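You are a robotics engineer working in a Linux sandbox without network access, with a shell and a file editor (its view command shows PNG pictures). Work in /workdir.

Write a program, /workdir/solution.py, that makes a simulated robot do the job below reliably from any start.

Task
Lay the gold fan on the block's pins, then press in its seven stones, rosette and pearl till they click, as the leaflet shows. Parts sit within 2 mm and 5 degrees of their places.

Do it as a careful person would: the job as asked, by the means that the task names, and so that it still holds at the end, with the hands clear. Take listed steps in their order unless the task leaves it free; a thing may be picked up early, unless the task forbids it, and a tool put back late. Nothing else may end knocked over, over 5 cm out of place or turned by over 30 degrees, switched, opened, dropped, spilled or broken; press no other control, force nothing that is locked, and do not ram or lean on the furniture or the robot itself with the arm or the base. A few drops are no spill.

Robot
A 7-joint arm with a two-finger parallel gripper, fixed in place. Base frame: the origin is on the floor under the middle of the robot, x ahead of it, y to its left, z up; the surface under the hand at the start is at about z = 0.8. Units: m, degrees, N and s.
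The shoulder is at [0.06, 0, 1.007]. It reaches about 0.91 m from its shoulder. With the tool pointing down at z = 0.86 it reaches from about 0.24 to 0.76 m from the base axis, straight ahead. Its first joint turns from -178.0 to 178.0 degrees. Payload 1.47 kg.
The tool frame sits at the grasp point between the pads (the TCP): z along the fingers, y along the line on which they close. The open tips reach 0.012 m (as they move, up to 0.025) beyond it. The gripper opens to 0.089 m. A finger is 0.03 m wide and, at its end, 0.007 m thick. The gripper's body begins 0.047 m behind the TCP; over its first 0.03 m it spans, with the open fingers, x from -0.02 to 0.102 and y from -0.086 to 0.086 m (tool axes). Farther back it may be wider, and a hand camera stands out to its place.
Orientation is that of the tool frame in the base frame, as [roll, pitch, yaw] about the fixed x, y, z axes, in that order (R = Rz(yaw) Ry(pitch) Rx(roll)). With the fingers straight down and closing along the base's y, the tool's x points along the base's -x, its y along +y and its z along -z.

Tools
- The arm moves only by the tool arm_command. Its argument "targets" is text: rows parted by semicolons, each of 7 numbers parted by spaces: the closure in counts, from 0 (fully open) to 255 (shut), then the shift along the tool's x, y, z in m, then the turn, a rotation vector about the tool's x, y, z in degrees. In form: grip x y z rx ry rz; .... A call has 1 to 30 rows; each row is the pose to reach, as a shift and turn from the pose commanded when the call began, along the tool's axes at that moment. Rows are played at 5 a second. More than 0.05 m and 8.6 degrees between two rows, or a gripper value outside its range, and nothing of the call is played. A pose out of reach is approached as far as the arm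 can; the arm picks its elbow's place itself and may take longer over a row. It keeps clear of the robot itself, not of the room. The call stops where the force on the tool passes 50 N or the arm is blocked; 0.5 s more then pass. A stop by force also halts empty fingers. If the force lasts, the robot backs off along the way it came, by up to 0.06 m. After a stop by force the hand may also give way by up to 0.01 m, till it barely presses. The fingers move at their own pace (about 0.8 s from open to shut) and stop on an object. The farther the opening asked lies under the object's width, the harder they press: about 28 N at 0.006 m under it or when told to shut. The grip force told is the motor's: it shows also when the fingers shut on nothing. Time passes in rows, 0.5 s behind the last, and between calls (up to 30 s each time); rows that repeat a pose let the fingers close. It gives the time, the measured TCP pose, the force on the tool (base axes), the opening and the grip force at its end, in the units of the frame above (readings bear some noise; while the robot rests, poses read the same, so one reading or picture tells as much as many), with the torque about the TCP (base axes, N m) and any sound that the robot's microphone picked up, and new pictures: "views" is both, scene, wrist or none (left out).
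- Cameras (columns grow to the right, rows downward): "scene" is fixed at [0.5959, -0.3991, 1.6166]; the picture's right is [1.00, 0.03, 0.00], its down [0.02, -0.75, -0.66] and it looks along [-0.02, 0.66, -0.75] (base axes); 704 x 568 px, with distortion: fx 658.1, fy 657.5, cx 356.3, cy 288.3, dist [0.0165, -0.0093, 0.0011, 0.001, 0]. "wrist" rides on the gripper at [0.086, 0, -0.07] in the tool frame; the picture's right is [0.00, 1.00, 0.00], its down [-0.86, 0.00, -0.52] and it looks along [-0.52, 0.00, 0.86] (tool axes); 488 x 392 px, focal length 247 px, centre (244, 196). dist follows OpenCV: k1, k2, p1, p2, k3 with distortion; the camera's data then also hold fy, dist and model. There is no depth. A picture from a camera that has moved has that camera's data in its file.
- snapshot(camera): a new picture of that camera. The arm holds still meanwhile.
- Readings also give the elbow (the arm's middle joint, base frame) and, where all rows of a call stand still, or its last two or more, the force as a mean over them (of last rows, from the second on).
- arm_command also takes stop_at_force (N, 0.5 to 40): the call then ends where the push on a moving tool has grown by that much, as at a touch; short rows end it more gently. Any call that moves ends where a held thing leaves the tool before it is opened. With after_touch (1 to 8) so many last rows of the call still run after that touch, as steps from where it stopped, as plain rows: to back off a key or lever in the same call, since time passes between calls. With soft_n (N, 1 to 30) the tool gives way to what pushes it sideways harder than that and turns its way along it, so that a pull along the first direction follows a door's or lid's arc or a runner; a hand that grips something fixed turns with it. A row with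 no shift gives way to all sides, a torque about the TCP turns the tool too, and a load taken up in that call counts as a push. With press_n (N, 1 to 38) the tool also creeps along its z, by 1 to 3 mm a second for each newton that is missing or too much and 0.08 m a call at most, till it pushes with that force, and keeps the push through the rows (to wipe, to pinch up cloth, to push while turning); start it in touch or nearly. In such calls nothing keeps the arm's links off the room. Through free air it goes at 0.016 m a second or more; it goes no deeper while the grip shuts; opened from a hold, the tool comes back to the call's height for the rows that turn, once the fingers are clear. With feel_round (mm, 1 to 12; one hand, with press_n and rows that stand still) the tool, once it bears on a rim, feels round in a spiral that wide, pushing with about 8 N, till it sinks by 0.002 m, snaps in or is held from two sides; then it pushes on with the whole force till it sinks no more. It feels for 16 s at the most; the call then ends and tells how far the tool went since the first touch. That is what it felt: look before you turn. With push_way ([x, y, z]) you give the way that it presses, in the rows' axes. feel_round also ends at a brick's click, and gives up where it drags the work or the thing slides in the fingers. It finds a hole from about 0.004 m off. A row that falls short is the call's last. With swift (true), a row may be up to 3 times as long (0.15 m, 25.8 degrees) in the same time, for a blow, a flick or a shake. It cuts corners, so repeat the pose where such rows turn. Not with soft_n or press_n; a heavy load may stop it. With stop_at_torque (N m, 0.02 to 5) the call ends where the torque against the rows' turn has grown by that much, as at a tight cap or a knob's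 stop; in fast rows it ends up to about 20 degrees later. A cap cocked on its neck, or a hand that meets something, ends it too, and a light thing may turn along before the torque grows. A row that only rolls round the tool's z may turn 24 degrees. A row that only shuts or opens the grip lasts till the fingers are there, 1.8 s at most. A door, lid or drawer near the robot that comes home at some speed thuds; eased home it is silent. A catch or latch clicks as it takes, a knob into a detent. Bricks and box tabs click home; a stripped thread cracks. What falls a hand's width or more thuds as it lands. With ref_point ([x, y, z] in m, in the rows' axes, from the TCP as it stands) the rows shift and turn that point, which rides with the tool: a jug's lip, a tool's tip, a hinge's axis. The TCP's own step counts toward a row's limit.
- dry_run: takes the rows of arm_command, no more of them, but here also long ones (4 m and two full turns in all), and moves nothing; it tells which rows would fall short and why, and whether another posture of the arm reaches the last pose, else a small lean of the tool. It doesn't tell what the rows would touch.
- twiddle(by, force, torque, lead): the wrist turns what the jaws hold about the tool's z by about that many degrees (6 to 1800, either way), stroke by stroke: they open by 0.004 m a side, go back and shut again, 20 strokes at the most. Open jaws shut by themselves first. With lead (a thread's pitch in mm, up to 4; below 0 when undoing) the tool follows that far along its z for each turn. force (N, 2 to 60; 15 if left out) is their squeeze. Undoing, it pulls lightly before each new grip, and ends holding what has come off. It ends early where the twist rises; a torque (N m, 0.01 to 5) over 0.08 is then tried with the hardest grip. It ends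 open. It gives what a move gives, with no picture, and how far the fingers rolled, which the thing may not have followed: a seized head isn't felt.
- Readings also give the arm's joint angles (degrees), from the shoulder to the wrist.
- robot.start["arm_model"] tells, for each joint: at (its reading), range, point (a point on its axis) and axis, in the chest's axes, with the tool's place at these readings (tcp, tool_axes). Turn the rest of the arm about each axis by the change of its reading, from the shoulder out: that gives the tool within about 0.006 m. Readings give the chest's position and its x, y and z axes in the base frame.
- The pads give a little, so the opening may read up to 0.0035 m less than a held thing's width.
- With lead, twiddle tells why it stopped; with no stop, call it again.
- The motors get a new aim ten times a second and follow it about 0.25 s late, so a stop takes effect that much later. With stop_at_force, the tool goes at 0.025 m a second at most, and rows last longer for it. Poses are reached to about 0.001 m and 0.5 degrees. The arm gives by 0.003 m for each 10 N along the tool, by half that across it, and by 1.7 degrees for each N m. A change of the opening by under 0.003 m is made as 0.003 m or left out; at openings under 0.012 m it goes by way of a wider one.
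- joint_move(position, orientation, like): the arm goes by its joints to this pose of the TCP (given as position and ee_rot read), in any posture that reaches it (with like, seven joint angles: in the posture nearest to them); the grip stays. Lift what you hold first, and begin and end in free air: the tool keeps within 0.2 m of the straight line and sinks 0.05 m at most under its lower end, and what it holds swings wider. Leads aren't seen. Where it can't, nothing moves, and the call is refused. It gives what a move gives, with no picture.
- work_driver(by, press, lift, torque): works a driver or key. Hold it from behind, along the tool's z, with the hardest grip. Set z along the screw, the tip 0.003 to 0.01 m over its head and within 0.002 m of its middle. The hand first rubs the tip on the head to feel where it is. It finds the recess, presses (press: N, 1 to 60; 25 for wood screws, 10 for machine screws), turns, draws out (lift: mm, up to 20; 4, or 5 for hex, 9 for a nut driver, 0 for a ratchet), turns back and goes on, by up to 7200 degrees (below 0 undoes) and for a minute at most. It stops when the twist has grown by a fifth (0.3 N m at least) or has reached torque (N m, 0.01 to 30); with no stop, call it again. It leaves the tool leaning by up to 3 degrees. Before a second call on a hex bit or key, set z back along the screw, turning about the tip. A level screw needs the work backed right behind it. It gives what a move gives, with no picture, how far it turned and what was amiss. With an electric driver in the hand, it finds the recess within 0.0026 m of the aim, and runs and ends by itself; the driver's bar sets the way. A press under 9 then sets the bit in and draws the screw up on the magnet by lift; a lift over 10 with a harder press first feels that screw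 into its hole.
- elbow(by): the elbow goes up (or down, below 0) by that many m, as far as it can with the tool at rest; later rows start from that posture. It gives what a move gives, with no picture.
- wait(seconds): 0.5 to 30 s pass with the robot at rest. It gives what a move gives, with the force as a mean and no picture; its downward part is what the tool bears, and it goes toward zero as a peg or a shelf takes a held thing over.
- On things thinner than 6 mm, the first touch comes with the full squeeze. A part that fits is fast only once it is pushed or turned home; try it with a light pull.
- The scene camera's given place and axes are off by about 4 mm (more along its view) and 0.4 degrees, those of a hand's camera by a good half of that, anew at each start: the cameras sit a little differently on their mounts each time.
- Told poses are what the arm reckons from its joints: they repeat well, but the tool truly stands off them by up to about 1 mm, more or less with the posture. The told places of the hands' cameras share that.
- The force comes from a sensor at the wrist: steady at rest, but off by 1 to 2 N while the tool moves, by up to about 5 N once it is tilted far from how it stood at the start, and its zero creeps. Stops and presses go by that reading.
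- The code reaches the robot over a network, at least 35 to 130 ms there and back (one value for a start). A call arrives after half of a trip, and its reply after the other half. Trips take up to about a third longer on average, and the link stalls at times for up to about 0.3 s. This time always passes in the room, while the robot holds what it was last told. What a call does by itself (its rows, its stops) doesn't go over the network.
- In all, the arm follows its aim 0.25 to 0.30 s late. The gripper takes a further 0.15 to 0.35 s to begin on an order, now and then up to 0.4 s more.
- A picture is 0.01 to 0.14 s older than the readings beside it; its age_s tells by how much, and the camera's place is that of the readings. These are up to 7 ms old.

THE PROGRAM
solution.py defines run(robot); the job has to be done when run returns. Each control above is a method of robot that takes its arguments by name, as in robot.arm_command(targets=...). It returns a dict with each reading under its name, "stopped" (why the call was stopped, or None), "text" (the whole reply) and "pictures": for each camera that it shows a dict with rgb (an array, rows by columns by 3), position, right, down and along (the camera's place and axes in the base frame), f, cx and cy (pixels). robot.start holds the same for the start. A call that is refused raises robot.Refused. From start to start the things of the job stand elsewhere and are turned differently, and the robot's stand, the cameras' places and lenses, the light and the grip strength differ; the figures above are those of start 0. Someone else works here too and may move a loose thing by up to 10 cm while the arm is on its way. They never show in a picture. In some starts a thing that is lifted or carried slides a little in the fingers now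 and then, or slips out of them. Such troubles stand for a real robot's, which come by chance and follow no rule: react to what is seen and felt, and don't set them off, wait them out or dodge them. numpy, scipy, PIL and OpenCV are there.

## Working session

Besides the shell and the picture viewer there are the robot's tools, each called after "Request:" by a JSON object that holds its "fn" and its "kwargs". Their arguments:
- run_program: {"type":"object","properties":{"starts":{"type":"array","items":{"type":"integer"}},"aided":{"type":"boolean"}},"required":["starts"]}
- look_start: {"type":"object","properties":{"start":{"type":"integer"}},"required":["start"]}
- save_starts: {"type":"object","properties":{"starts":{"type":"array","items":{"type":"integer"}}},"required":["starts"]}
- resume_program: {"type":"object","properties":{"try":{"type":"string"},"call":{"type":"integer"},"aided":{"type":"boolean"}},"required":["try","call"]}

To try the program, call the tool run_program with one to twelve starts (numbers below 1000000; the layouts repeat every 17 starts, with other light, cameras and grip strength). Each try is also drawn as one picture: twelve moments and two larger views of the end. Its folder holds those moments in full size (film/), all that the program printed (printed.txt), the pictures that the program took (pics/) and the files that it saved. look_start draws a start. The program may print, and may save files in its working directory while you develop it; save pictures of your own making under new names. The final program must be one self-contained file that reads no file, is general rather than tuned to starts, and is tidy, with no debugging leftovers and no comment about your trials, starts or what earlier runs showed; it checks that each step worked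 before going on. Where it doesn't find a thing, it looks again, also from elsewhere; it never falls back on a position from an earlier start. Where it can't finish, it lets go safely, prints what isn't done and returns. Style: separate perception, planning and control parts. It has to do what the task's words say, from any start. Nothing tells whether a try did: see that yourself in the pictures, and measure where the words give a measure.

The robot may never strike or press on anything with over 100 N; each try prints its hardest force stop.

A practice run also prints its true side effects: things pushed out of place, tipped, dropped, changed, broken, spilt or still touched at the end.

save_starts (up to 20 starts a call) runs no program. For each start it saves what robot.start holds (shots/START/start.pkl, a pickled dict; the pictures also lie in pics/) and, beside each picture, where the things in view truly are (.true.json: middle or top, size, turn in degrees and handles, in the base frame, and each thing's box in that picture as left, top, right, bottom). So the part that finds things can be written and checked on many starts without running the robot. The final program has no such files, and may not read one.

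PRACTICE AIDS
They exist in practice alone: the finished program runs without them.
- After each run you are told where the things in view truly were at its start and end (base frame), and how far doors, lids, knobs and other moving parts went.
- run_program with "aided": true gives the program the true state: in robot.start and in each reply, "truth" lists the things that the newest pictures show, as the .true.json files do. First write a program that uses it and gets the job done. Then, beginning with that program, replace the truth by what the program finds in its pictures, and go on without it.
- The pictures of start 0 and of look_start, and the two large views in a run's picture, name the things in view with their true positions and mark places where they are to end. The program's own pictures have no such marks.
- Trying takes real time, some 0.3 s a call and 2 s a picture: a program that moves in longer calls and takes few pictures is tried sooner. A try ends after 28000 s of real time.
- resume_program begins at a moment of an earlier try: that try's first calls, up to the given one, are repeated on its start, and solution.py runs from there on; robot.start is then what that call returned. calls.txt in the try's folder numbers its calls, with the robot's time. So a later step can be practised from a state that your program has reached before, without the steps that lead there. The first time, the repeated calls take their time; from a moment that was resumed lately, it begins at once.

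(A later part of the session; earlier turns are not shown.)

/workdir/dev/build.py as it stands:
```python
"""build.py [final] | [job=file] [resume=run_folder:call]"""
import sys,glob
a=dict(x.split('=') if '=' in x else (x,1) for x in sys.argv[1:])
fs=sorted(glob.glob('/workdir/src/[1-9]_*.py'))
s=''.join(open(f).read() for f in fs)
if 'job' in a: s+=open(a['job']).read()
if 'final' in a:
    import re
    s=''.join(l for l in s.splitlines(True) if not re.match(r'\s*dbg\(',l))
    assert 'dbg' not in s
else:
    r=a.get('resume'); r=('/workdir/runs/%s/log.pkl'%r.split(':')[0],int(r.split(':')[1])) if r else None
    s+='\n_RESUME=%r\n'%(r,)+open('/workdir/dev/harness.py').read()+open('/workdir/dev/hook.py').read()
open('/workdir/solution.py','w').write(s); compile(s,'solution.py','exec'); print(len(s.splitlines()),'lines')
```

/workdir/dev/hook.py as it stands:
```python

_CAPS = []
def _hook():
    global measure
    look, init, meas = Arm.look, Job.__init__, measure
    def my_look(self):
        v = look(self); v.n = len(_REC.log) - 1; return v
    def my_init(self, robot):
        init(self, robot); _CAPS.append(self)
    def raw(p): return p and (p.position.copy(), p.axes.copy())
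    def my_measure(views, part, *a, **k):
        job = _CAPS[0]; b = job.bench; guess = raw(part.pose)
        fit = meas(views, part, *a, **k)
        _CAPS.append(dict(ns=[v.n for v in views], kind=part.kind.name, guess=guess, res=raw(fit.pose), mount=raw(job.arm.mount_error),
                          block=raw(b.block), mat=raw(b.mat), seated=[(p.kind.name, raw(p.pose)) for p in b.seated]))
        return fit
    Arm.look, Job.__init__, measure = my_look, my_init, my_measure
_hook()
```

```bash
cd /workdir; tail -40 runs/036_start217/dbg.txt | cut -c1-220; ls runs/036_start217; cat src/3_planning.py
```

```text
[92] purple stone 2 [552.4  286.21 803.     0.     0.  ] 0.79 115 level 803.0
[92] grasp [548.07 283.71 833.1   30.   180.  ] 29.0 True [ 5.   0.  22.3]
[100] DROP purple stone [450.86 419.16 836.45] [113.31 -68.97  16.45]
[100] trouble test drop of purple stone
[107] purple stone 1 [460.99 405.52 803.     0.     0.  ] 0.88 69 level 803.0
[109] purple stone 2 [461.02 405.6  803.     0.     0.  ] 0.74 108 level 803.0
[109] grasp [457.67 401.88 833.1   48.   180.  ] 29.0 True [ 5.   0.  22.3]
[118] held [ 4.79  0.   29.37] -> [ 4.79 -0.01 29.27] 0.35 0.67 26
[118] fan [0.1  0.46 0.17] 0.08 0.86 171
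[120] high 0.51 [-0.2, -0.3, 0.3]
[121] pressed [ 0.09 -0.74  0.35] 1 [0.1, -0.5, 1.2] stopped in row 14: the force o
[127] purple stone 1 [631.41 138.68 800.     0.     0.  ] 0.94 73 level 800.0
[129] purple stone 2 [631.53 138.78 800.     0.     0.  ] 0.92 131 level 800.0
[129] grasp [639.35 140.44 830.1   12.   180.  ] 29.0 True [-8.  -0.  22.3]
[139] held [-8.67  0.   30.35] -> [-9.13 -0.06 30.08] 0.4 0.49 18
[139] fan [ 0.17 -0.1   0.09] -0.01 0.88 107
[141] high 0.74 [-0.6, -0.4, 1.1]
[142] pressed [ 0.3  -0.23  0.44] 1 [0.8, 1.5, 1.4] stopped in row 14: the force o
[147] blue stone 1 [407.06 301.3  800.     0.     0.  ] 0.91 63 level 800.0
[149] blue stone 2 [407.08 301.51 800.     0.     0.  ] 0.89 114 level 800.0
[149] grasp [410.67 304.73 830.99  42.   172.  ] 27.0 True [-8.   0.  22.3]
[157] DROP blue stone [472.8  545.   897.36] [39.61 35.36 77.36]
[157] trouble test drop of blue stone
[165] blue stone 1 [656.78 223.28 800.     0.     0.  ] 0.9 61 level 800.0
[167] blue stone 2 [656.9  223.37 800.     0.     0.  ] 0.92 116 level 800.0
[167] grasp [661.72 223.37 830.99   0.   172.  ] 27.0 True [-8.   0.  22.3]
[177] held [-9.34  0.   29.7 ] -> [-9.34  0.03 29.72] 0.1 0.55 17
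[177] fan [-0.15 -0.04  0.07] -0.2 0.86 48
[179] high 0.56 [-0.3, -0.1, 1.1]
[180] pressed [0.45 0.61 0.49] 1 [-1.0, -0.4, 1.0] stopped in row 14: the force o
[183] trouble there is no room for the hand
[186] trouble there is no room for the hand
[187] trouble there is no room for the hand
[191] trouble there is no room for the hand
[192] trouble there is no room for the hand
[193] trouble there is no room for the hand
[196] trouble there is no room for the hand
[197] trouble there is no room for the hand
[198] trouble there is no room for the hand
[199] trouble there is no room for the hand
calls.txt
caps.pkl
dbg.txt
film
film.png
log.pkl
pics
printed.txt
solution.py


# =============================================================================
# Planning
# =============================================================================

SHOULDER = np.array([0.06, 0.0, 1.007])
WIDEST_SWIVEL = 130   # of the camera from straight outwards; past it the elbow swings round
SIDE_SWIVEL = 70      # here the camera sees the fan best, and the hand can lean far without the wrist flipping
EASY_REACH, LONGEST_REACH = 0.628, 0.645   # from the shoulder to the middle of the wrist


def fingers_down(camera_heading, lean=0.0):
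    """Tool axes; lean points the fingers that far towards the camera's side."""
    return turn(0, 0, camera_heading) @ np.diag([1.0, -1, -1]) @ turn(0, lean, 0)


def bearing(point):
    return heading(np.subtract(point, SHOULDER))


def swivel(tool):
    return wrap(tool.yaw - bearing(tool.position))


def stretch(tool):
    """The distance from the shoulder to the middle of the wrist."""
    flange = tool((0, 0, -0.247))
    outwards = (flange - SHOULDER) * (1, 1, 0)
    wrist = flange - 0.076 * unit(outwards - tool.axes[:, 2] * (outwards @ tool.axes[:, 2]))
    return np.linalg.norm(wrist - SHOULDER)


def within_reach(tool, longest=EASY_REACH):
    """The more the hand leans, the less it may swivel, so that the wrist stays on the robot's side."""
    lean = 180 - tool.tilt
    return abs(swivel(tool)) <= WIDEST_SWIVEL - lean and 0.2 < stretch(tool) < longest


def filled(corners, spacing):
    """A grid of points that fills a box."""
    axes = [np.linspace(low, high, int(np.ceil((high - low) / step / MM)) + 1)
            for low, high, step in zip(corners.min(axis=0), corners.max(axis=0), spacing)]
    return np.stack(np.meshgrid(*axes), -1).reshape(-1, 3)


@functools.lru_cache(maxsize=64)
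def hand_points(opening):
    """Points of the hand in the tool's frame, and the margin that each is to keep."""
    section = [(0, 24), (0, 12), (0, 0), (3.5, 0), *np.linspace((7, 0), (17, 13), 7), (19, 25)]
    fingers = np.array([(x * MM, side * (opening / 2 + out * MM), tip_reach(opening) - back * MM)
                        for x in range(-15, 16, 3) for side in (-1, 1) for out, back in section])
    groups = ([(fingers, 1 * MM)]
              + [(filled(piece, (10, 10, 20)), 4 * MM) for piece in link_boxes(opening)]
              + [(filled(piece, (20, 20, 40)), 10 * MM) for piece in BODY_BOXES])
    return (np.vstack([points for points, _ in groups]),
            np.concatenate([np.full(len(points), margin) for points, margin in groups]))


class Obstacles:
    """The bench's things as upright prisms, each a top height and a sideways distance."""

    def __init__(self, bench, without=None):
        self.bench, self.prisms = bench, []
        self._add_box(bench.block, BLOCK, 0)
        for pin in PINS:
            self._add_post(bench.block(pin), PIN_RADIUS, PIN_HEIGHT)
        if bench.mat:
            self._add_box(bench.mat, MAT, 0)
        if bench.fan:
            self._add_fan_plate(bench.fan.pose)
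        for part in bench.loose:
            if part is not without and part.trust > 0.25:
                self._add_part(part)
        for part in bench.seated:   # these are fast, so the hand may pass closer over them
            dome = 0 if part.kind in (FAN, ROSETTE) else 0.8 * part.kind.radius
            self._add_post(part.pose.position, part.kind.radius, part.kind.height - 1 * MM, dome)
        self.prisms.append((np.inf, lambda points: inset(bench.frame.local(points), HAND_AREA)))

    def _add_box(self, pose, corners, top):
        self.prisms.append((pose.position[2] + top, lambda points: -inset(pose.local(points), corners)))

    def _add_post(self, foot, radius, height, dome=0.0):
        def from_post(points):
            up = np.clip((points[:, 2] - foot[2] - height - 2 * MM) / dome + 1, 0, 1) if dome else 0
            return np.linalg.norm(points[:, :2] - foot[:2], axis=1) - radius * np.sqrt(1 - up ** 2)

        self.prisms.append((foot[2] + height, from_post))

    def _add_part(self, part):
        if part.kind is FAN or part.pose.tilt < 8:
            self._add_post(part.pose.position, part.kind.radius, part.kind.height)
        else:
            body = part.body() - part.grip_point
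            self._add_post(part.grip_point, np.linalg.norm(body[:, :2], axis=1).max(), body[:, 2].max())

    def _add_fan_plate(self, pose):
        def from_plate(points):
            local = pose.local(points)
            return np.maximum(beyond_plate(local), 10 * (local[:, 2] - PLATE_TOP - 0.5 * MM))

        self.prisms.append((pose(FAN.body)[:, 2].max() + PLATE_TOP, from_plate))
        self.prisms.append((pose.position[2] + RIM_TOP - 1.5 * MM,   # the fingertips may touch the sockets' rims
                            lambda points: beyond(pose.local(points), SOCKETS) - 3 * MM))

    def _from_leaflet(self, points):
        local = self.bench.leaflet.local(points)
        foot, right, top = LEAFLET_FACE[:3]
        front = (local - foot) @ unit(np.cross(right - foot, top - foot))
        return np.maximum(np.abs(local[:, 0]) - right[0], np.maximum(front, foot[1] - local[:, 1]))

    def gap(self, points, margins, berth=1 * MM):
        """The least sideways room that is left beyond the points' margins; the leaflet gets a berth as well."""
        lowest = points[:, 2] - margins
        if lowest.min() < TABLE_Z:
            return -1.0
        leaflet = (TABLE_Z + LEAFLET[:, 2].max() + berth, lambda under: self._from_leaflet(under) - berth)
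        room = 1.0
        for top, distance in self.prisms + [leaflet] * bool(self.bench.leaflet):
            under = lowest < top
            if under.any():
                room = min(room, (distance(points[under]) - margins[under]).min())
        return room

    def hand_gap(self, tool, opening, extra=0.0, berth=1 * MM):
        points, margins = hand_points(round(opening, 3))
        return self.gap(tool(points), margins + extra, berth)


@dataclass
class Grasp:
    tool: Pose
    opening: float   # on the way in
    direct: bool     # it can take the part straight to its place


AMPLE_ROOM = 6 * MM
RELEASE_SPARE = 6 * MM
GRIP_DEPTH = 3 * MM     # of the fingertips beyond the grip point
CARRY_HEIGHT = 21 * MM  # just clears the loose parts
TRAVEL_BERTH = 12 * MM  # from the leaflet, once the hand is under way


def holding_pose(part, camera_heading, offset, depth, lean):
    """The tool's pose that has the part's grip point offset along the pads' width."""
    axes = fingers_down(camera_heading, lean)
    return Pose(part.grip_point - axes @ (offset, 0, tip_reach(2 * part.kind.radius) - depth), axes)


def gripped(part, tool):
    """The part in the tool's frame, once the pads have centred it and squared it up."""
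    pose = tool.inverse() @ part.pose
    grip_point, axis = pose(UP * part.kind.grip_height) * (1, 0, 1), pose.axes[:, 2]
    squared = unit(axis * ((1, 0, 1) if abs(axis[1]) < 0.7 else (0, 1, 0)))
    axes = Rotation.align_vectors([squared], [axis])[0].as_matrix() @ pose.axes
    return Part(part.kind, Pose(grip_point - axes @ UP * part.kind.grip_height, axes))


@functools.lru_cache(maxsize=8)
def leaning_hand(width):
    """The leans at which a part may be set down, the way up at each, and how low the hand reaches."""
    leans = np.arange(-32, 61)
    ups = np.array([fingers_down(0, lean)[2] for lean in leans])
    lowest = [(points @ ups.T - margins[:, None]).min(axis=0)
              for points, margins in map(hand_points, (width, width + RELEASE_SPARE))]
    return leans, ups, np.min(lowest, axis=0) - 0.3 * MM


def plan_stance(held):
    """How to set a held part down: so that it stands or, failing that, so that it lies on its side.

    Gives the cost of that, and the surface under it as a pose in the tool's frame.
    """
    leans, ups, hand_floor = leaning_hand(2 * held.kind.radius)
    part_floor = (held.body() @ ups.T).min(axis=0)
    fall = np.maximum(part_floor - hand_floor, 0)
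    tilts = np.degrees(np.arccos(np.clip(ups @ held.pose.axes[:, 2], -1, 1)))
    unsteadiness = np.interp(tilts, (0, 33, 45, 80, 89, 100, 130), (0, 6, 20, 20, 15, 18, 40))
    costs = MM * (unsteadiness + 0.02 * np.abs(leans)) + fall
    best = np.argmin(costs)
    ground = held.grip_point + ups[best] * (part_floor[best] - fall[best] - held.grip_point @ ups[best])
    return costs[best], Pose(ground, fingers_down(0, leans[best]).T)


def grasp_turns(part):
    """(camera heading, cost) of the ways to turn the hand on a part."""
    if part.kind is FAN:   # pads that face the plate keep it from drooping
        return [(part.pose.yaw + angle, abs(wrap(angle, 180)) / 20 * MM) for angle in range(0, 360, 10)]
    if 15 < part.pose.tilt < 165:   # a pad on either side of it is best
        return [(heading(part.pose.axes[:, 2]) + angle, min(abs(wrap(angle, 180)), 30) / 10 * MM)
                for angle in range(0, 360, 15)]
    return [(part.pose.yaw + angle, abs(wrap(angle, 30)) * MM * (part.kind is ROSETTE))   # a pad on two petals
            for angle in range(0, 360, 6)]


def grasp_options(part, depths, leans, righting):
    """(cost, tool pose, grip) of the ways to hold a part, the cheapest first; equal grips suit a place alike.

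    righting says that the way in which it can then be set down counts too.
    """
    options = []
    for offset, depth, lean in itertools.product(MM * np.array([0, 5, -5, 8, -8, 10, -10, 12, -12]), depths, leans):
        grip_cost = (offset / (5.8 * MM)) ** 2 + ((max(depths) - depth) / (2.2 * MM)) ** 2 + abs(lean) / 6
        for camera_heading, cost in grasp_turns(part):
            tool = holding_pose(part, camera_heading, offset, depth, lean)
            if righting:
                cost += plan_stance(Part(part.kind, tool.inverse() @ part.pose))[0]
            grip = (round(wrap(camera_heading - part.pose.yaw, part.kind.period or 1)), offset, depth, lean)
            options.append((cost + grip_cost * MM, tool, grip))
    return sorted(options, key=lambda option: option[0])


def posture_cost(tool, best_swivels=(0,)):
    off = min(abs(swivel(tool) - best) for best in best_swivels)
    return off / 150 * MM + max(stretch(tool) - EASY_REACH, 0) / 3


def plan_seat(obstacles, kind, place, in_hand, leeway=0.0, best_swivels=(SIDE_SWIVEL, -SIDE_SWIVEL)):
    """(merit, tool pose) of the roomiest way to bring a held part to a place, or (-1, None).

    leeway is the room that is kept spare, for a part that comes to sit differently in the fingers.
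    """
    best = (-1.0, None)
    tools = [place @ Pose.flat((0, 0, 0), angle) @ in_hand.inverse()
             for angle in range(0, 360, int(kind.period) or 6)]
    for cost, tool in sorted(((posture_cost(tool, best_swivels), tool) for tool in tools), key=lambda pair: pair[0]):
        if AMPLE_ROOM - cost > best[0] and within_reach(tool.shifted(UP * 0.02), LONGEST_REACH - 4 * leeway):
            room = min(obstacles.hand_gap(tool, 2 * kind.radius + spare) for spare in (0, RELEASE_SPARE))
            merit = min(room, AMPLE_ROOM) - cost
            if room > leeway - 0.7 * MM and merit > best[0]:
                best = (merit, tool)
    return best


def best_grasp(obstacles, part, place, options, dislike):
    """The roomiest of the options that also lets the part be brought to the place, if there is one."""
    best, best_merit, at_place = None, -0.5, {}
    for cost, tool, grip in options:
        if AMPLE_ROOM - cost <= best_merit:
            break
        cost += posture_cost(tool) + dislike(tool)
        if AMPLE_ROOM - cost <= best_merit or not (within_reach(tool) and within_reach(tool.shifted(UP * 0.05))):
            continue
        width = 2 * part.kind.radius
        if part.kind is not FAN and part.pose.tilt > 15:
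            width = max(width, 2 * np.abs(tool.local(part.body())[:, 1]).max())
        if obstacles.hand_gap(tool, width) < 0:
            continue
        gaps = [(obstacles.hand_gap(tool, width + spare), spare) for spare in (12 * MM, 8 * MM, 5 * MM)]
        room, spare = max((min(gap + MM, spare / 2) if gap > 0 else -1, spare) for gap, spare in gaps)
        if place and room - cost > best_merit:
            if grip not in at_place:
                at_place[grip] = plan_seat(obstacles, part.kind, place, tool.inverse() @ part.pose, 0.7 * MM)[0]
            room = min(room, at_place[grip] + 2 * MM)
        if room - cost > best_merit:
            best, best_merit = Grasp(tool, width + spare, bool(place)), room - cost
    return best


def plan_grasp(bench, part, place, misses, near=None):
    """A grasp that suits the place or, failing that, one to move the part to a better spot.

    misses are the tool poses of grasps that have just failed, and near is one to prefer.
    """
    def dislike(tool):
        like_misses = sum(abs(wrap(tool.yaw - miss.yaw, 180)) < 20 for miss in misses)
        return like_misses * 3 * MM + (1 * MM if near and abs(wrap(tool.yaw - near.yaw)) > 4 else 0)

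    obstacles, grasp = Obstacles(bench, without=part), None
    misses = [miss for miss in misses if np.linalg.norm((miss.position - part.grip_point)[:2]) < 0.03]
    in_the_open = part.kind is FAN or not bench.on_block(part)
    if place and in_the_open and bench.stands_level(part) and not misses:
        options = grasp_options(part, (GRIP_DEPTH,), (0, 4, 8, 12), False)
        grasp = best_grasp(obstacles, part, place, options, dislike)
    if grasp:
        return grasp
    leans = (0, 8, 14, 20, 26, 33, 42) + ((-6, -12, -20) if part.pose.tilt > 15 else ())
    options = grasp_options(part, MM * np.array([6, 4.5, 3, 2]), leans, in_the_open and part.pose.tilt > 15)
    return best_grasp(obstacles, part, None, options, dislike)


def plan_put_down(bench, held, tool):
    """The tool's pose that sets the held part on the nearest level, open spot, or None.

    A part that will lie is left with its top to the side, from where it can be stood up next.
    """
    obstacles, stance = Obstacles(bench), plan_stance(held)[1]
    top = stance.inverse() @ held.pose
    if top.tilt > 45:
        best_swivels = [wrap(side - heading(top.axes[:, 2])) for side in (SIDE_SWIVEL, -SIDE_SWIVEL)]
    else:
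        best_swivels = [np.copysign(SIDE_SWIVEL if stance.tilt < 165 else 0, swivel(tool))]
    spots = bench.frame(filled(SPARE_AREA, (10, 10, 1)))
    spots = spots[np.argsort(np.linalg.norm((spots - tool(held.grip_point))[:, :2], axis=1))]
    spots[:, 2] = bench.level(spots)
    sole = stance.local(held.body()) * (1, 1, 0)
    for room, yaw in itertools.product((1.3, 1.1), (tool.yaw, bearing(tool.position))):
        around = lathe([(radius, 0) for radius in np.linspace(0, 25 * room ** 2, 5)], sides=16)
        for spot in spots[spots[:, 2] < bench.block.position[2]]:
            place = Pose.flat(spot, yaw)
            points, farther = place(np.vstack([sole * room, around]) + UP * MM), spot + unit(spot - SHOULDER) * 0.01
            if (within_reach(Pose(farther + UP * 0.1, fingers_down(bearing(spot))))
                    and inset(bench.frame.local(points), SPARE_AREA).min() > -0.02 * (held.kind is FAN)
                    and (held.kind is FAN or np.ptp(bench.level(place(sole * 1.5 * room))) == 0)
                    and obstacles.gap(points + UP * MAT_HEIGHT, np.zeros(len(points))) > 2 * MM):
                goal = plan_seat(obstacles, held.kind, place, stance, 5 * MM, best_swivels)[1]
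                if goal and (stance.tilt > 150 or room < 1.2 or abs(swivel(goal) - best_swivels[0]) < 20):
                    return goal
    return None


def between(start, goal, longest=0.04, widest=7.5):
    """Tool poses in even steps up to the goal; the camera never swings past the robot's side."""
    first, last = (bearing(tool.position) + swivel(tool) for tool in (start, goal))
    rest = turn(0, 0, -first) @ start.axes
    tip = Rotation.from_matrix(rest.T @ turn(0, 0, -last) @ goal.axes).as_rotvec(degrees=True)
    shift = goal.position - start.position
    count = int(np.ceil(max(np.linalg.norm(shift) / longest,
                            (abs(last - first) + np.linalg.norm(tip)) / widest, 1)))
    return [Pose(start.position + share * shift,
                 turn(0, 0, first + share * (last - first)) @ rest @ turn(*(share * tip)))
            for share in np.arange(1, count + 1) / count]


def climb_over(obstacles, corners, opening, load):
    """Tool poses along the corners, each lifted over what stands in its way."""
    def clear(tool, extra, berth):
        return (obstacles.hand_gap(tool, opening, extra, berth) > 0
                and (load is None or obstacles.gap(tool(load), np.full(len(load), 5 * MM), berth) > 0))

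    def lift_needed(tool, from_end):
        least = 0 if load is None else max(TABLE_Z + CARRY_HEIGHT - tool(load)[:, 2].min(), 0)
        lifts = least + MM * np.array([0, 3, 6, 9, 13, 18, 24, 32, 45, 60, 80, 110, 150, 210])
        berth = min(0.25 * from_end, TRAVEL_BERTH)
        return next((lift for extra in (4 * MM, 0) for lift in lifts
                     if clear(tool.shifted(UP * lift), extra, berth)), 1.0)

    step = (12 if load is None else 4) * MM
    line = corners[:1] + [tool for a, b in zip(corners, corners[1:]) for tool in between(a, b, step, 2.5)]
    index = np.arange(len(line))
    ramp = 0.7 * step * np.maximum(np.abs(index[:, None] - index) - 3, 0)
    needed = [lift_needed(tool, step * min(count, len(line) - 1 - count)) for count, tool in enumerate(line)]
    return [tool.shifted(UP * lift) for tool, lift in zip(line, (needed - ramp).max(axis=1))]


def plan_route(obstacles, start, goal, opening, load=None):
    """Waypoints of a clear way, straight or by the bench's front, whichever is lower; a repeated one is a pause.

    A load (points in the tool's frame) is carried low and slowly, so that it stays put if it slips out.
    """
    def in_lane(tool, y):
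        spot = obstacles.bench.frame.local(tool.position)
        return Pose(obstacles.bench.frame((spot[0], min(spot[1], y), spot[2])), tool.axes)

    low, high = sorted((start.position[2], goal.position[2]))
    best, lowest = None, np.inf
    for rise in (0.04, 0) if load is None else (0,):
        first, last = (Pose((*tool.position[:2], max(tool.position[2], min(high, low + rise)) if load is None else low),
                            tool.axes) for tool in (start, goal))
        turn_there = [Pose(last.position, axes)
                      for axes in (first.axes, fingers_down(first.yaw), fingers_down(last.yaw))]
        lanes = [[in_lane(first, y), in_lane(last, y)] for y in (-0.06, -0.12)]
        for via in ([], *lanes, turn_there):
            line = climb_over(obstacles, [first, *via, last], opening, load)
            top = max(tool.position[2] for tool in line)
            if max(map(stretch, line)) < max(LONGEST_REACH, stretch(start)) + 2 * MM and top < lowest - 0.015:
                best, lowest = [line[0], *line[:-1:3], line[-1], line[-1], goal], top
            if lowest < high + (0.05 if load is None else 0.025):
                return best
    return best


def viewpoint(point, height, camera_heading, ahead=0.0, lean=0.0):
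    """The tool's pose that has the camera this high, and the point this far ahead of it."""
    axes = fingers_down(camera_heading, lean)
    camera = point + UP * height + turn(0, 0, camera_heading) @ (ahead, 0, 0)
    return Pose(camera - axes @ CAMERA_MOUNT.position, axes)


def plan_look(bench, point, heights, camera_heading, ahead, opening):
    """A clear pose for looking at a point, with the camera as near to that heading as can be."""
    obstacles = Obstacles(bench)
    for lean, height, off in itertools.product((0, 15), heights, (0, 30, -30, 60, -60, 90, -90, 135, -135, 180)):
        tool = viewpoint(point, height, camera_heading + off, ahead, lean)
        if within_reach(tool) and obstacles.hand_gap(tool, opening, extra=8 * MM) > 0:
            return tool
    return None


def along_bench(frame, spot, height, side=1):
    """A look along the bench from over a spot of the bench's frame."""
    point = np.append(frame((*spot, 0))[:2], TABLE_Z)
    outwards = bearing(point)
    return viewpoint(point, height, outwards + np.clip(wrap(frame.yaw + 90 + 90 * side - outwards), -105, 105))


def survey_poses(frame):
    return [along_bench(frame, (x, -0.06), 0.3) for x in (-0.2, 0.0, 0.22)]


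def search_poses(bench, around):
    """Looks for a missing part: round the point where it last was, then all over from both sides."""
    poses = [] if around is None else [
        plan_look(bench, around, (0.24, 0.3), bearing(around) + side, 0.05, FULL_OPENING / 2) for side in (90, -90)]
    poses += survey_poses(bench.frame)
    poses += [along_bench(bench.frame, spot, 0.22, side=-1)
              for spot in ((0.46, -0.1), (0.3, -0.1), (0.14, -0.1), (0.0, 0.05), (-0.05, -0.1))]
    obstacles = Obstacles(bench)
    return [tool for tool in poses
            if tool and within_reach(tool) and obstacles.hand_gap(tool, FULL_OPENING, extra=8 * MM) > 0]


def sweep_poses(start):
    """High looks all round the robot's front, the nearest first."""
    for outwards in sorted(range(-120, 121, 30), key=lambda angle: abs(angle - bearing(start))):
        yield Pose(SHOULDER + turn(0, 0, outwards) @ (0.4, 0, 0.14), fingers_down(outwards + 90))
```

View /workdir/runs/036_start217/film.png

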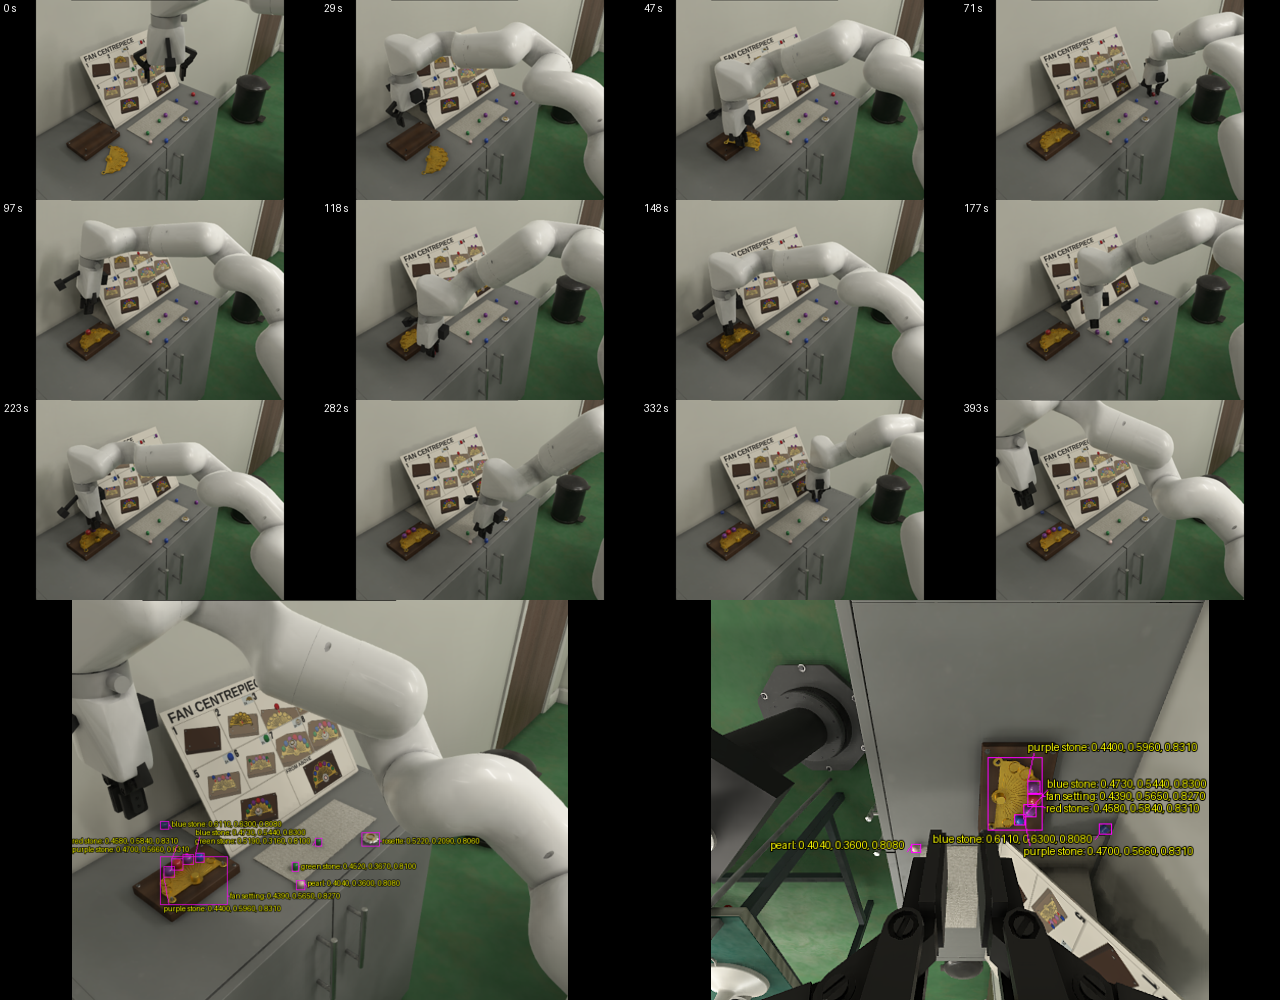

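```bash
cd /workdir; head -12 runs/036_start217/dbg.txt | cut -c1-250; cat dev/job7.py | head -60; cat src/4_arm.py
```

```text
[7] leaflet fit 0.95 439
[13] mount [-0.96 -1.69  3.62] 0.32 [0.99, 0.98, 0.98] [343.22 505.34 800.   173.07   0.03]
[13] leaflet fit 0.97 451
[15] block [454.16 582.34 820.   134.88   0.  ] 0.84 248
[15] leaflet [302.57  10.73 -20.  ] mat [250.84 -81.2  -17.  ] [('fan', 1.0), ('blu', 1.3), ('pea', 1.3), ('pur', 1.4), ('pur', 1.2), ('blu', 1.3), ('gre', 0.5), ('gre', 1.1), ('red', 0.8), ('ros', 0.4)]
[18] fan 1 [343.06 505.64 800.   173.06   0.52] 0.96 260 level 800.0
[20] fan 2 [343.1  505.63 800.   173.02   0.74] 0.94 473 level 800.0
[20] grasp [343.11 505.74 830.6   -6.98 180.  ] 28.0 True [ 0.   0.  22.3]
[29] held [-0.58 -0.   31.03] -> [ 0.25 -0.25 29.84] 0.89 0.87 187
[31] fan high 1.46
[34] fan off [-0.16 -0.08  1.62  0.39  0.37] 0.94 202
[37] red stone 1 [697.19 139.48 800.     0.     0.  ] 0.97 85 level 800.0

_plain_run = run
def run(robot):
    import random
    rnd = random.Random(int(robot.start['position'][0]*1e6))
    victims = set(rnd.sample(range(10), 4)); state = dict(step=-1)
    follow, attempt = Arm.follow, Job.attempt
    def my_attempt(self, step):
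        state['job'] = self; state['step'] = len(self.bench.seated) if self.bench else -1
        return attempt(self, step)
    def my_follow(self, waypoints, longest=0.045):
        job = state['job']
        rows = [row for a, b in zip([self.pose, *waypoints], waypoints) for row in between(a, b, longest)]
        if not (job.held and state['step'] in victims and len(rows) > 8):
            return follow(self, waypoints, longest)
        victims.discard(state['step'])
        k = rnd.choice([rnd.randrange(1, len(rows) - 2), rnd.randrange(max(len(rows) - 9, 1), len(rows) - 2)])
        while k > 20:
            self.move(rows[:15]); rows = rows[15:]; k -= 15
        st = self.pose.inverse(); txt = []
        op = int(255*(1-(self.opening+.008)/FULL_OPENING))
        for i, p in enumerate(rows[:k+3]):
            s = st @ p
            txt.append(' '.join([str(255 if i < k else op)] + ['%.5f' % x for x in (*s.position, *Rotation.from_matrix(s.axes).as_rotvec(degrees=True))]))
        self.reading = robot.arm_command(targets='; '.join(txt)); self.closure = op
        follow(self, [self.pose.shifted(UP*.015)]); self.set_opening(0)
        dbg('DROP', job.held.kind.name, self.pose(job.held.pose.position)*1000, job.bench.block.local(self.pose(job.held.pose.position))*1000)
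        raise Trouble('test drop of ' + job.held.kind.name)
    Arm.follow, Job.attempt = my_follow, my_attempt
    _plain_run(robot)
    r = robot.snapshot(camera='wrist')
    T = r.get('truth'); T = T if isinstance(T, list) or T is None else T['things']
    print([(t['name'][:3], t.get('tilt')) for t in T or []])


# =============================================================================
# Control
# =============================================================================

class Trouble(Exception):
    """A step did not work out."""


class Arm:
    """The robot's controls in terms of poses in the base frame."""

    def __init__(self, robot):
        self.robot, self.reading = robot, robot.start
        self.closure = 0
        self.mount_error = Pose()
        self.snaps = 0

    @property
    def pose(self):
        axes = Rotation.from_euler("xyz", self.reading["ee_rot"], degrees=True).as_matrix()
        return Pose(self.reading["position"], axes)

    @property
    def opening(self):
        return self.reading["grip_width"]

    @property
    def twisted(self):
        """Whether the wrist has flipped into its other posture, in which it reaches less far."""
        roll, bend = self.reading["joint angles"][4:6]
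        return abs(roll) > 90 or bend < 0

    def call(self, control, **arguments):
        try:
            return getattr(self.robot, control)(**arguments)
        except self.robot.Refused as refusal:
            raise Trouble(f"the robot refused: {refusal}") from refusal

    def play(self, poses, start=None, **options):
        """One call with a row for each pose; gives why it stopped, or None."""
        start, rows = (start or self.pose).inverse(), []
        for pose in poses:
            step = start @ pose
            numbers = (*step.position, *Rotation.from_matrix(step.axes).as_rotvec(degrees=True))
            rows.append(" ".join([str(self.closure), *(f"{number:.5f}" for number in numbers)]))
        self.reading = self.call("arm_command", targets="; ".join(rows), **options)
        self.snaps += any(sound in str(self.reading.get("heard")) for sound in ("snap", "click"))
        return self.reading["stopped"]

    def follow(self, waypoints, longest=0.045):
        """Go through the waypoints in free air."""
        rows = [row for a, b in zip([self.pose, *waypoints], waypoints) for row in between(a, b, longest)]
        rows.append(rows[-1])
        for chunk in np.array_split(np.array(rows), -(-len(rows) // 23)):
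            self.move(chunk)

    def move(self, poses, start=None):
        if self.play(poses, start):
            raise Trouble("the arm " + self.reading["stopped"].split(";")[0])

    def nudge(self, goal, start=None):
        """Go exactly to a pose close by; the arm ignores tiny steps, so it takes a detour."""
        detour = goal.shifted(MM * np.array([3, 3, 3]))
        self.move([*between(start or self.pose, detour, 0.02), detour, goal, goal, goal], start)

    def feel(self, shift, force):
        """Move by the shift until something is touched; tells whether it was."""
        return bool(self.play(between(self.pose, self.pose.shifted(shift), 3 * MM), stop_at_force=force))

    def press(self, force):
        """Push straight down until the force is reached, then ease off.

        The arm bends outwards under load, so its aim goes inwards as well.
        """
        way = -UP - 0.28 * unit((self.pose.position - SHOULDER) * (1, 1, 0))
        self.play([self.pose.shifted(way * step * 1.6 * MM) for step in range(1, 31)], stop_at_force=force)

    def set_opening(self, opening):
        self.closure = int(np.clip(round(255 * (1 - opening / FULL_OPENING)), 0, 255))
        self.play([self.pose] * 2)

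    def straighten_to(self, tool):
        """Go to a pose by the joints, with the elbow up in the arm's plane."""
        self.reading = self.call(
            "joint_move", position=tool.position.tolist(),
            orientation=Rotation.from_matrix(tool.axes).as_euler("xyz", degrees=True).tolist(),
            like=[bearing(tool.position), 20, 0, 100, 0, 70, -swivel(tool)])

    def look(self):
        picture = self.call("snapshot", camera="wrist")["pictures"]["wrist"]
        return View(picture, self.opening, self.mount_error)
```

```bash
cd /workdir; python3 dev/build.py final; wc -l solution.py; grep -n "dbg\|truth\|pickle\|open(" solution.py; awk 'length>120' solution.py | wc -l; python3 -m pyflakes solution.py 2>&1 | head; python3 -c "import solution"; cp solution.py dev/final_v6.py; sed -n 1,240p solution.py
```

```text
1805 lines
1805 solution.py
0
python3.13: No module named pyflakes
"""Assemble the fan centrepiece: fan on the pins, seven stones, rosette, pearl.

The file has four parts: shapes (what the things look like), perception (where
they are), planning (how to hold and carry them) and control (doing it).
Lengths are in metres and angles in degrees unless a name says otherwise.
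"""
import functools
import itertools
from dataclasses import dataclass

import cv2
import numpy as np
from scipy.ndimage import map_coordinates
from scipy.optimize import least_squares
from scipy.spatial.transform import Rotation

# =============================================================================
# Shapes
# =============================================================================

MM = 1e-3
UP = np.array([0.0, 0.0, 1.0])


def turn(*rotation_vector):
    return Rotation.from_rotvec(rotation_vector, degrees=True).as_matrix()


def wrap(angle, period=360.0):
    return (angle + period / 2) % period - period / 2


def heading(vector):
    return float(np.degrees(np.arctan2(vector[1], vector[0])))


def unit(vectors):
    return vectors / np.maximum(np.linalg.norm(vectors, axis=-1, keepdims=True), 1e-12)


class Pose:
    """A rigid placement; a @ b chains two, pose(points) maps points outwards."""

    def __init__(self, position=(0.0, 0.0, 0.0), axes=np.eye(3)):
        self.position = np.array(position, float)
        self.axes = np.array(axes, float)

    @classmethod
    def flat(cls, position, yaw=0.0):
        return cls(position, turn(0, 0, yaw))

    def __call__(self, points):
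        return np.asarray(points) @ self.axes.T + self.position

    def __matmul__(self, other):
        return Pose(self(other.position), self.axes @ other.axes)

    def local(self, points):
        return (np.asarray(points) - self.position) @ self.axes

    def inverse(self):
        return Pose(self.local(np.zeros(3)), self.axes.T)

    def shifted(self, shift):
        return Pose(self.position + shift, self.axes)

    def varied(self, change):
        """Shifted along and turned about its own axes by the six numbers."""
        return self @ Pose(change[:3], turn(*change[3:]))

    @property
    def yaw(self):
        return heading(self.axes[:, 0])

    @property
    def tilt(self):
        return float(np.degrees(np.arccos(np.clip(self.axes[2, 2], -1, 1))))

    @property
    def angle(self):
        return float(np.degrees(Rotation.from_matrix(self.axes).magnitude()))


def lathe(profile, centre=(0.0, 0.0), sides=36):
    """Corner points of a solid of revolution, from (radius, height) pairs in mm."""
    angle = np.arange(sides) * 2 * np.pi / sides
    return MM * np.array([[centre[0] + r * np.cos(a), centre[1] + r * np.sin(a), z]
                          for r, z in profile for a in angle])


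def box(xs, ys, zs):
    """Corner points of a box, from its bounds in mm."""
    return MM * np.array(list(itertools.product(xs, ys, zs)), float)


def inset(points, corners):
    """How far points lie inside a box, seen from above; negative outside it."""
    low, high = corners.min(axis=0)[:2], corners.max(axis=0)[:2]
    outside = np.maximum(low - points[..., :2], points[..., :2] - high)
    return -np.linalg.norm(np.maximum(outside, 0), axis=-1) - np.minimum(outside.max(axis=-1), 0)


@dataclass(frozen=True, eq=False)
class Kind:
    """A sort of part. Its origin is the middle of its foot."""
    name: str
    hue: float          # of its coloured portion, in the log-chroma plane
    saturation: tuple   # the range that counts as that colour
    solids: tuple       # convex pieces of the coloured portion
    body: np.ndarray    # points that bound the whole part
    radius: float       # where the fingers hold it
    height: float
    grip_height: float  # of the point on its axis that the pads are to cover
    period: float = 0   # its shape repeats after this turn; 0 if it is round


def cabochon(name, hue, radius, height, saturation=(0.28, 9), fringe=0.2, grip_height=7.8):
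    """A domed stone, from sizes in mm; its colour ends by the fringe short of its edge."""
    arc, side = np.linspace(0, np.pi / 2, 8), radius - fringe
    dome = zip(side * np.cos(arc), height - 0.86 * radius * (1 - np.sin(arc)))
    solid = lathe([(side - 0.9, 0), (side, 0.9), *dome])
    body = lathe([(radius, 0), (radius, height - 0.8 * radius), (0.8 * radius, height - 0.3 * radius),
                  (0.3 * radius, height)], sides=12)
    return Kind(name, hue, saturation, (solid,), body, radius * MM, height * MM, grip_height * MM)


# The fan's sockets, from end to end: centre and radius in mm in the fan's frame.
SOCKETS = [((52 * np.sin(np.radians(24 * index)), 52 * np.cos(np.radians(24 * index))), 9.5 - abs(index))
           for index in range(-3, 4)]
PLATE_TOP, RIM_TOP = 4 * MM, 6.3 * MM
EYELETS = [((x, -8.05), 6.7) for x in (-58, 58)]
HUB = ((0, 0), 13)


def beyond(points, discs):
    """How far points lie beside the nearest of some discs, seen from above."""
    return np.min([np.linalg.norm(points[..., :2] - np.multiply(centre, MM), axis=-1) - radius * MM
                   for centre, radius in discs], axis=0)


def beyond_plate(points):
    """How far points in the fan's frame lie beside its plate."""
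    half_disc = np.maximum(beyond(points, [((0, 0), 63)]), -4.2 * MM - points[..., 1])
    return np.minimum(half_disc, beyond(points, [HUB, *EYELETS]))


def fan_solids():
    rim = np.linspace(-0.0697, np.pi + 0.0697, 48)
    plate = MM * np.array([[59.9 * np.cos(a), 59.9 * np.sin(a), z] for z in (0, 3.7) for a in rim])
    solids = [lathe([(radius, 0), (radius, 3.55)], centre) for centre, radius in EYELETS]
    solids += [plate, lathe([(HUB[1], 0), (HUB[1], 3.7)]), lathe([(8, 3.7), (8, 13), (7, 14)])]
    solids += [lathe([(radius + 3.42, 0), (radius + 3.42, 3.7), (radius + 1.8, 6.3)], centre)
               for centre, radius in SOCKETS]
    return tuple(solids)


def fan_underside():
    disc = lathe([(radius, 0) for radius in range(8, 65, 8)], sides=48)
    return disc[beyond_plate(disc) < 4 * MM]


GOLD_HUE = -77
RED = cabochon("red stone", 6, 9.5, 16)
PURPLE = cabochon("purple stone", 53, 8.5, 15.3)
BLUE = cabochon("blue stone", 113, 7.5, 14.7)
GREEN = cabochon("green stone", -149, 6.5, 14)
PEARL = cabochon("pearl", 10, 7, 13.4, saturation=(0.065, 0.3), fringe=0, grip_height=6.7)
ROSETTE = Kind("rosette", GOLD_HUE, (0.2, 9), (lathe([(8.75, 10.5), (8.75, 12.3)]),),
               lathe([(16, 0), (8, 0), (16, 9), (8.75, 12)], sides=16), 16 * MM, 12 * MM, 5 * MM, period=30)
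FAN = Kind("fan", GOLD_HUE, (0.25, 9), fan_solids(), fan_underside(), 8 * MM, 14 * MM, 8.3 * MM, period=360)
SMALL_KINDS = (RED, PURPLE, BLUE, GREEN, PEARL, ROSETTE)

# The block's origin is on its top, where the middle of the fan's post comes.
BLOCK_HEIGHT = 20 * MM
BLOCK = box((-80, 80), (-29.8, 78.3), (-20, -0.7))
BLOCK_TOP = BLOCK[1::2]
PINS = MM * np.array([[-58.0, -8, 0], [58, -8, 0]])
PIN_RADIUS, PIN_HEIGHT = 3 * MM, 10 * MM
SNAP_TRAVEL = 1.2 * MM   # a part rests this far over its place until it is pressed home
MAT_HEIGHT = 3 * MM
MAT = box((-130, 130), (-60, 60), (-3, 0))
# The leaflet's origin is the middle of its foot; it leans back along its y.
LEAFLET_FACE = MM * np.array([[x, y, z] for y, z in ((-3.3, 6), (146.5, 265)) for x in (-210.5, 210.5)])
LEAFLET = np.vstack([LEAFLET_FACE, box((-210.5, 210.5), (-3.3, 190), (0, 0))])
TABLE_Z = 0.8
# Round the block, which is screwed to the bench: where the hand has room, the bench's top,
# and where parts may be put down well away from its edges.
HAND_AREA = box((-320, 620), (-380, 190), (0, 0))
BENCH_AREA = box((-258, 538), (-196, 213), (0, 0))
SPARE_AREA = box((-220, 380), (-165, 100), (0, 0))

# The leaflet's steps after the first: each part, and its foot's place in the fan's frame.
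ROSETTE_SEAT, PEARL_SEAT = 7.8 * MM, 16.9 * MM
SETTINGS = [((RED, PURPLE, BLUE, GREEN)[abs(index)], MM * np.array([*SOCKETS[3 + index][0], 3.0]))
            for index in (0, 1, -1, 2, -2, 3, -3)]
SETTINGS += [(ROSETTE, UP * ROSETTE_SEAT), (PEARL, UP * PEARL_SEAT)]

# The hand, in the tool's frame.
CAMERA_MOUNT = Pose((85.75 * MM, 0, -71.2 * MM), turn(0, -31.17, 0) @ turn(0, 0, 90))
FULL_OPENING = 89 * MM


def tip_reach(opening):
    """How far the fingertips lie beyond the TCP; the fingers swing on links."""
    link = 55 * MM
    return 25.3 * MM - link + np.sqrt(link ** 2 - (opening / 2 - 8 * MM) ** 2)


def finger_boxes(opening):
    """Pad and holder of each finger."""
    inner, tip = opening / 2 / MM, tip_reach(opening) / MM
    return [box((-15, 15), (side * inner, side * (inner + thick)), (tip - 45, tip - back))
            for side in (-1, 1) for thick, back in ((7, 0), (17, 13))]


def link_boxes(opening):
    """The links between the fingers and the gripper's body."""
    inner, tip = opening / 2 / MM, tip_reach(opening) / MM
    return [box((-20, 20), (side * inner, side * (inner + wide)), (tip - 75, tip - back))
            for side in (-1, 1) for wide, back in ((22, 30), (44, 48))]


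BODY_BOXES = [box((-38, 38), (-56, 56), (-150, -47)),    # gripper
              box((20, 110), (-22, 22), (-110, -47)),    # camera
              box((-68, -38), (-26, 26), (-145, -77)),   # connector box
              box((-55, 55), (-55, 55), (-300, -150))]   # wrist


# =============================================================================
# Perception
# =============================================================================

def hue_axis(hue):
    return np.array([np.cos(np.radians(hue)), np.sin(np.radians(hue))])


def patches(mask, smallest):
    """The outer contours of a mask's patches, in pixel coordinates."""
    contours, tree = cv2.findContours(mask, cv2.RETR_CCOMP, cv2.CHAIN_APPROX_NONE)
    return [contour[:, 0].astype(np.float32) + 0.5 for index, contour in enumerate(contours)
```

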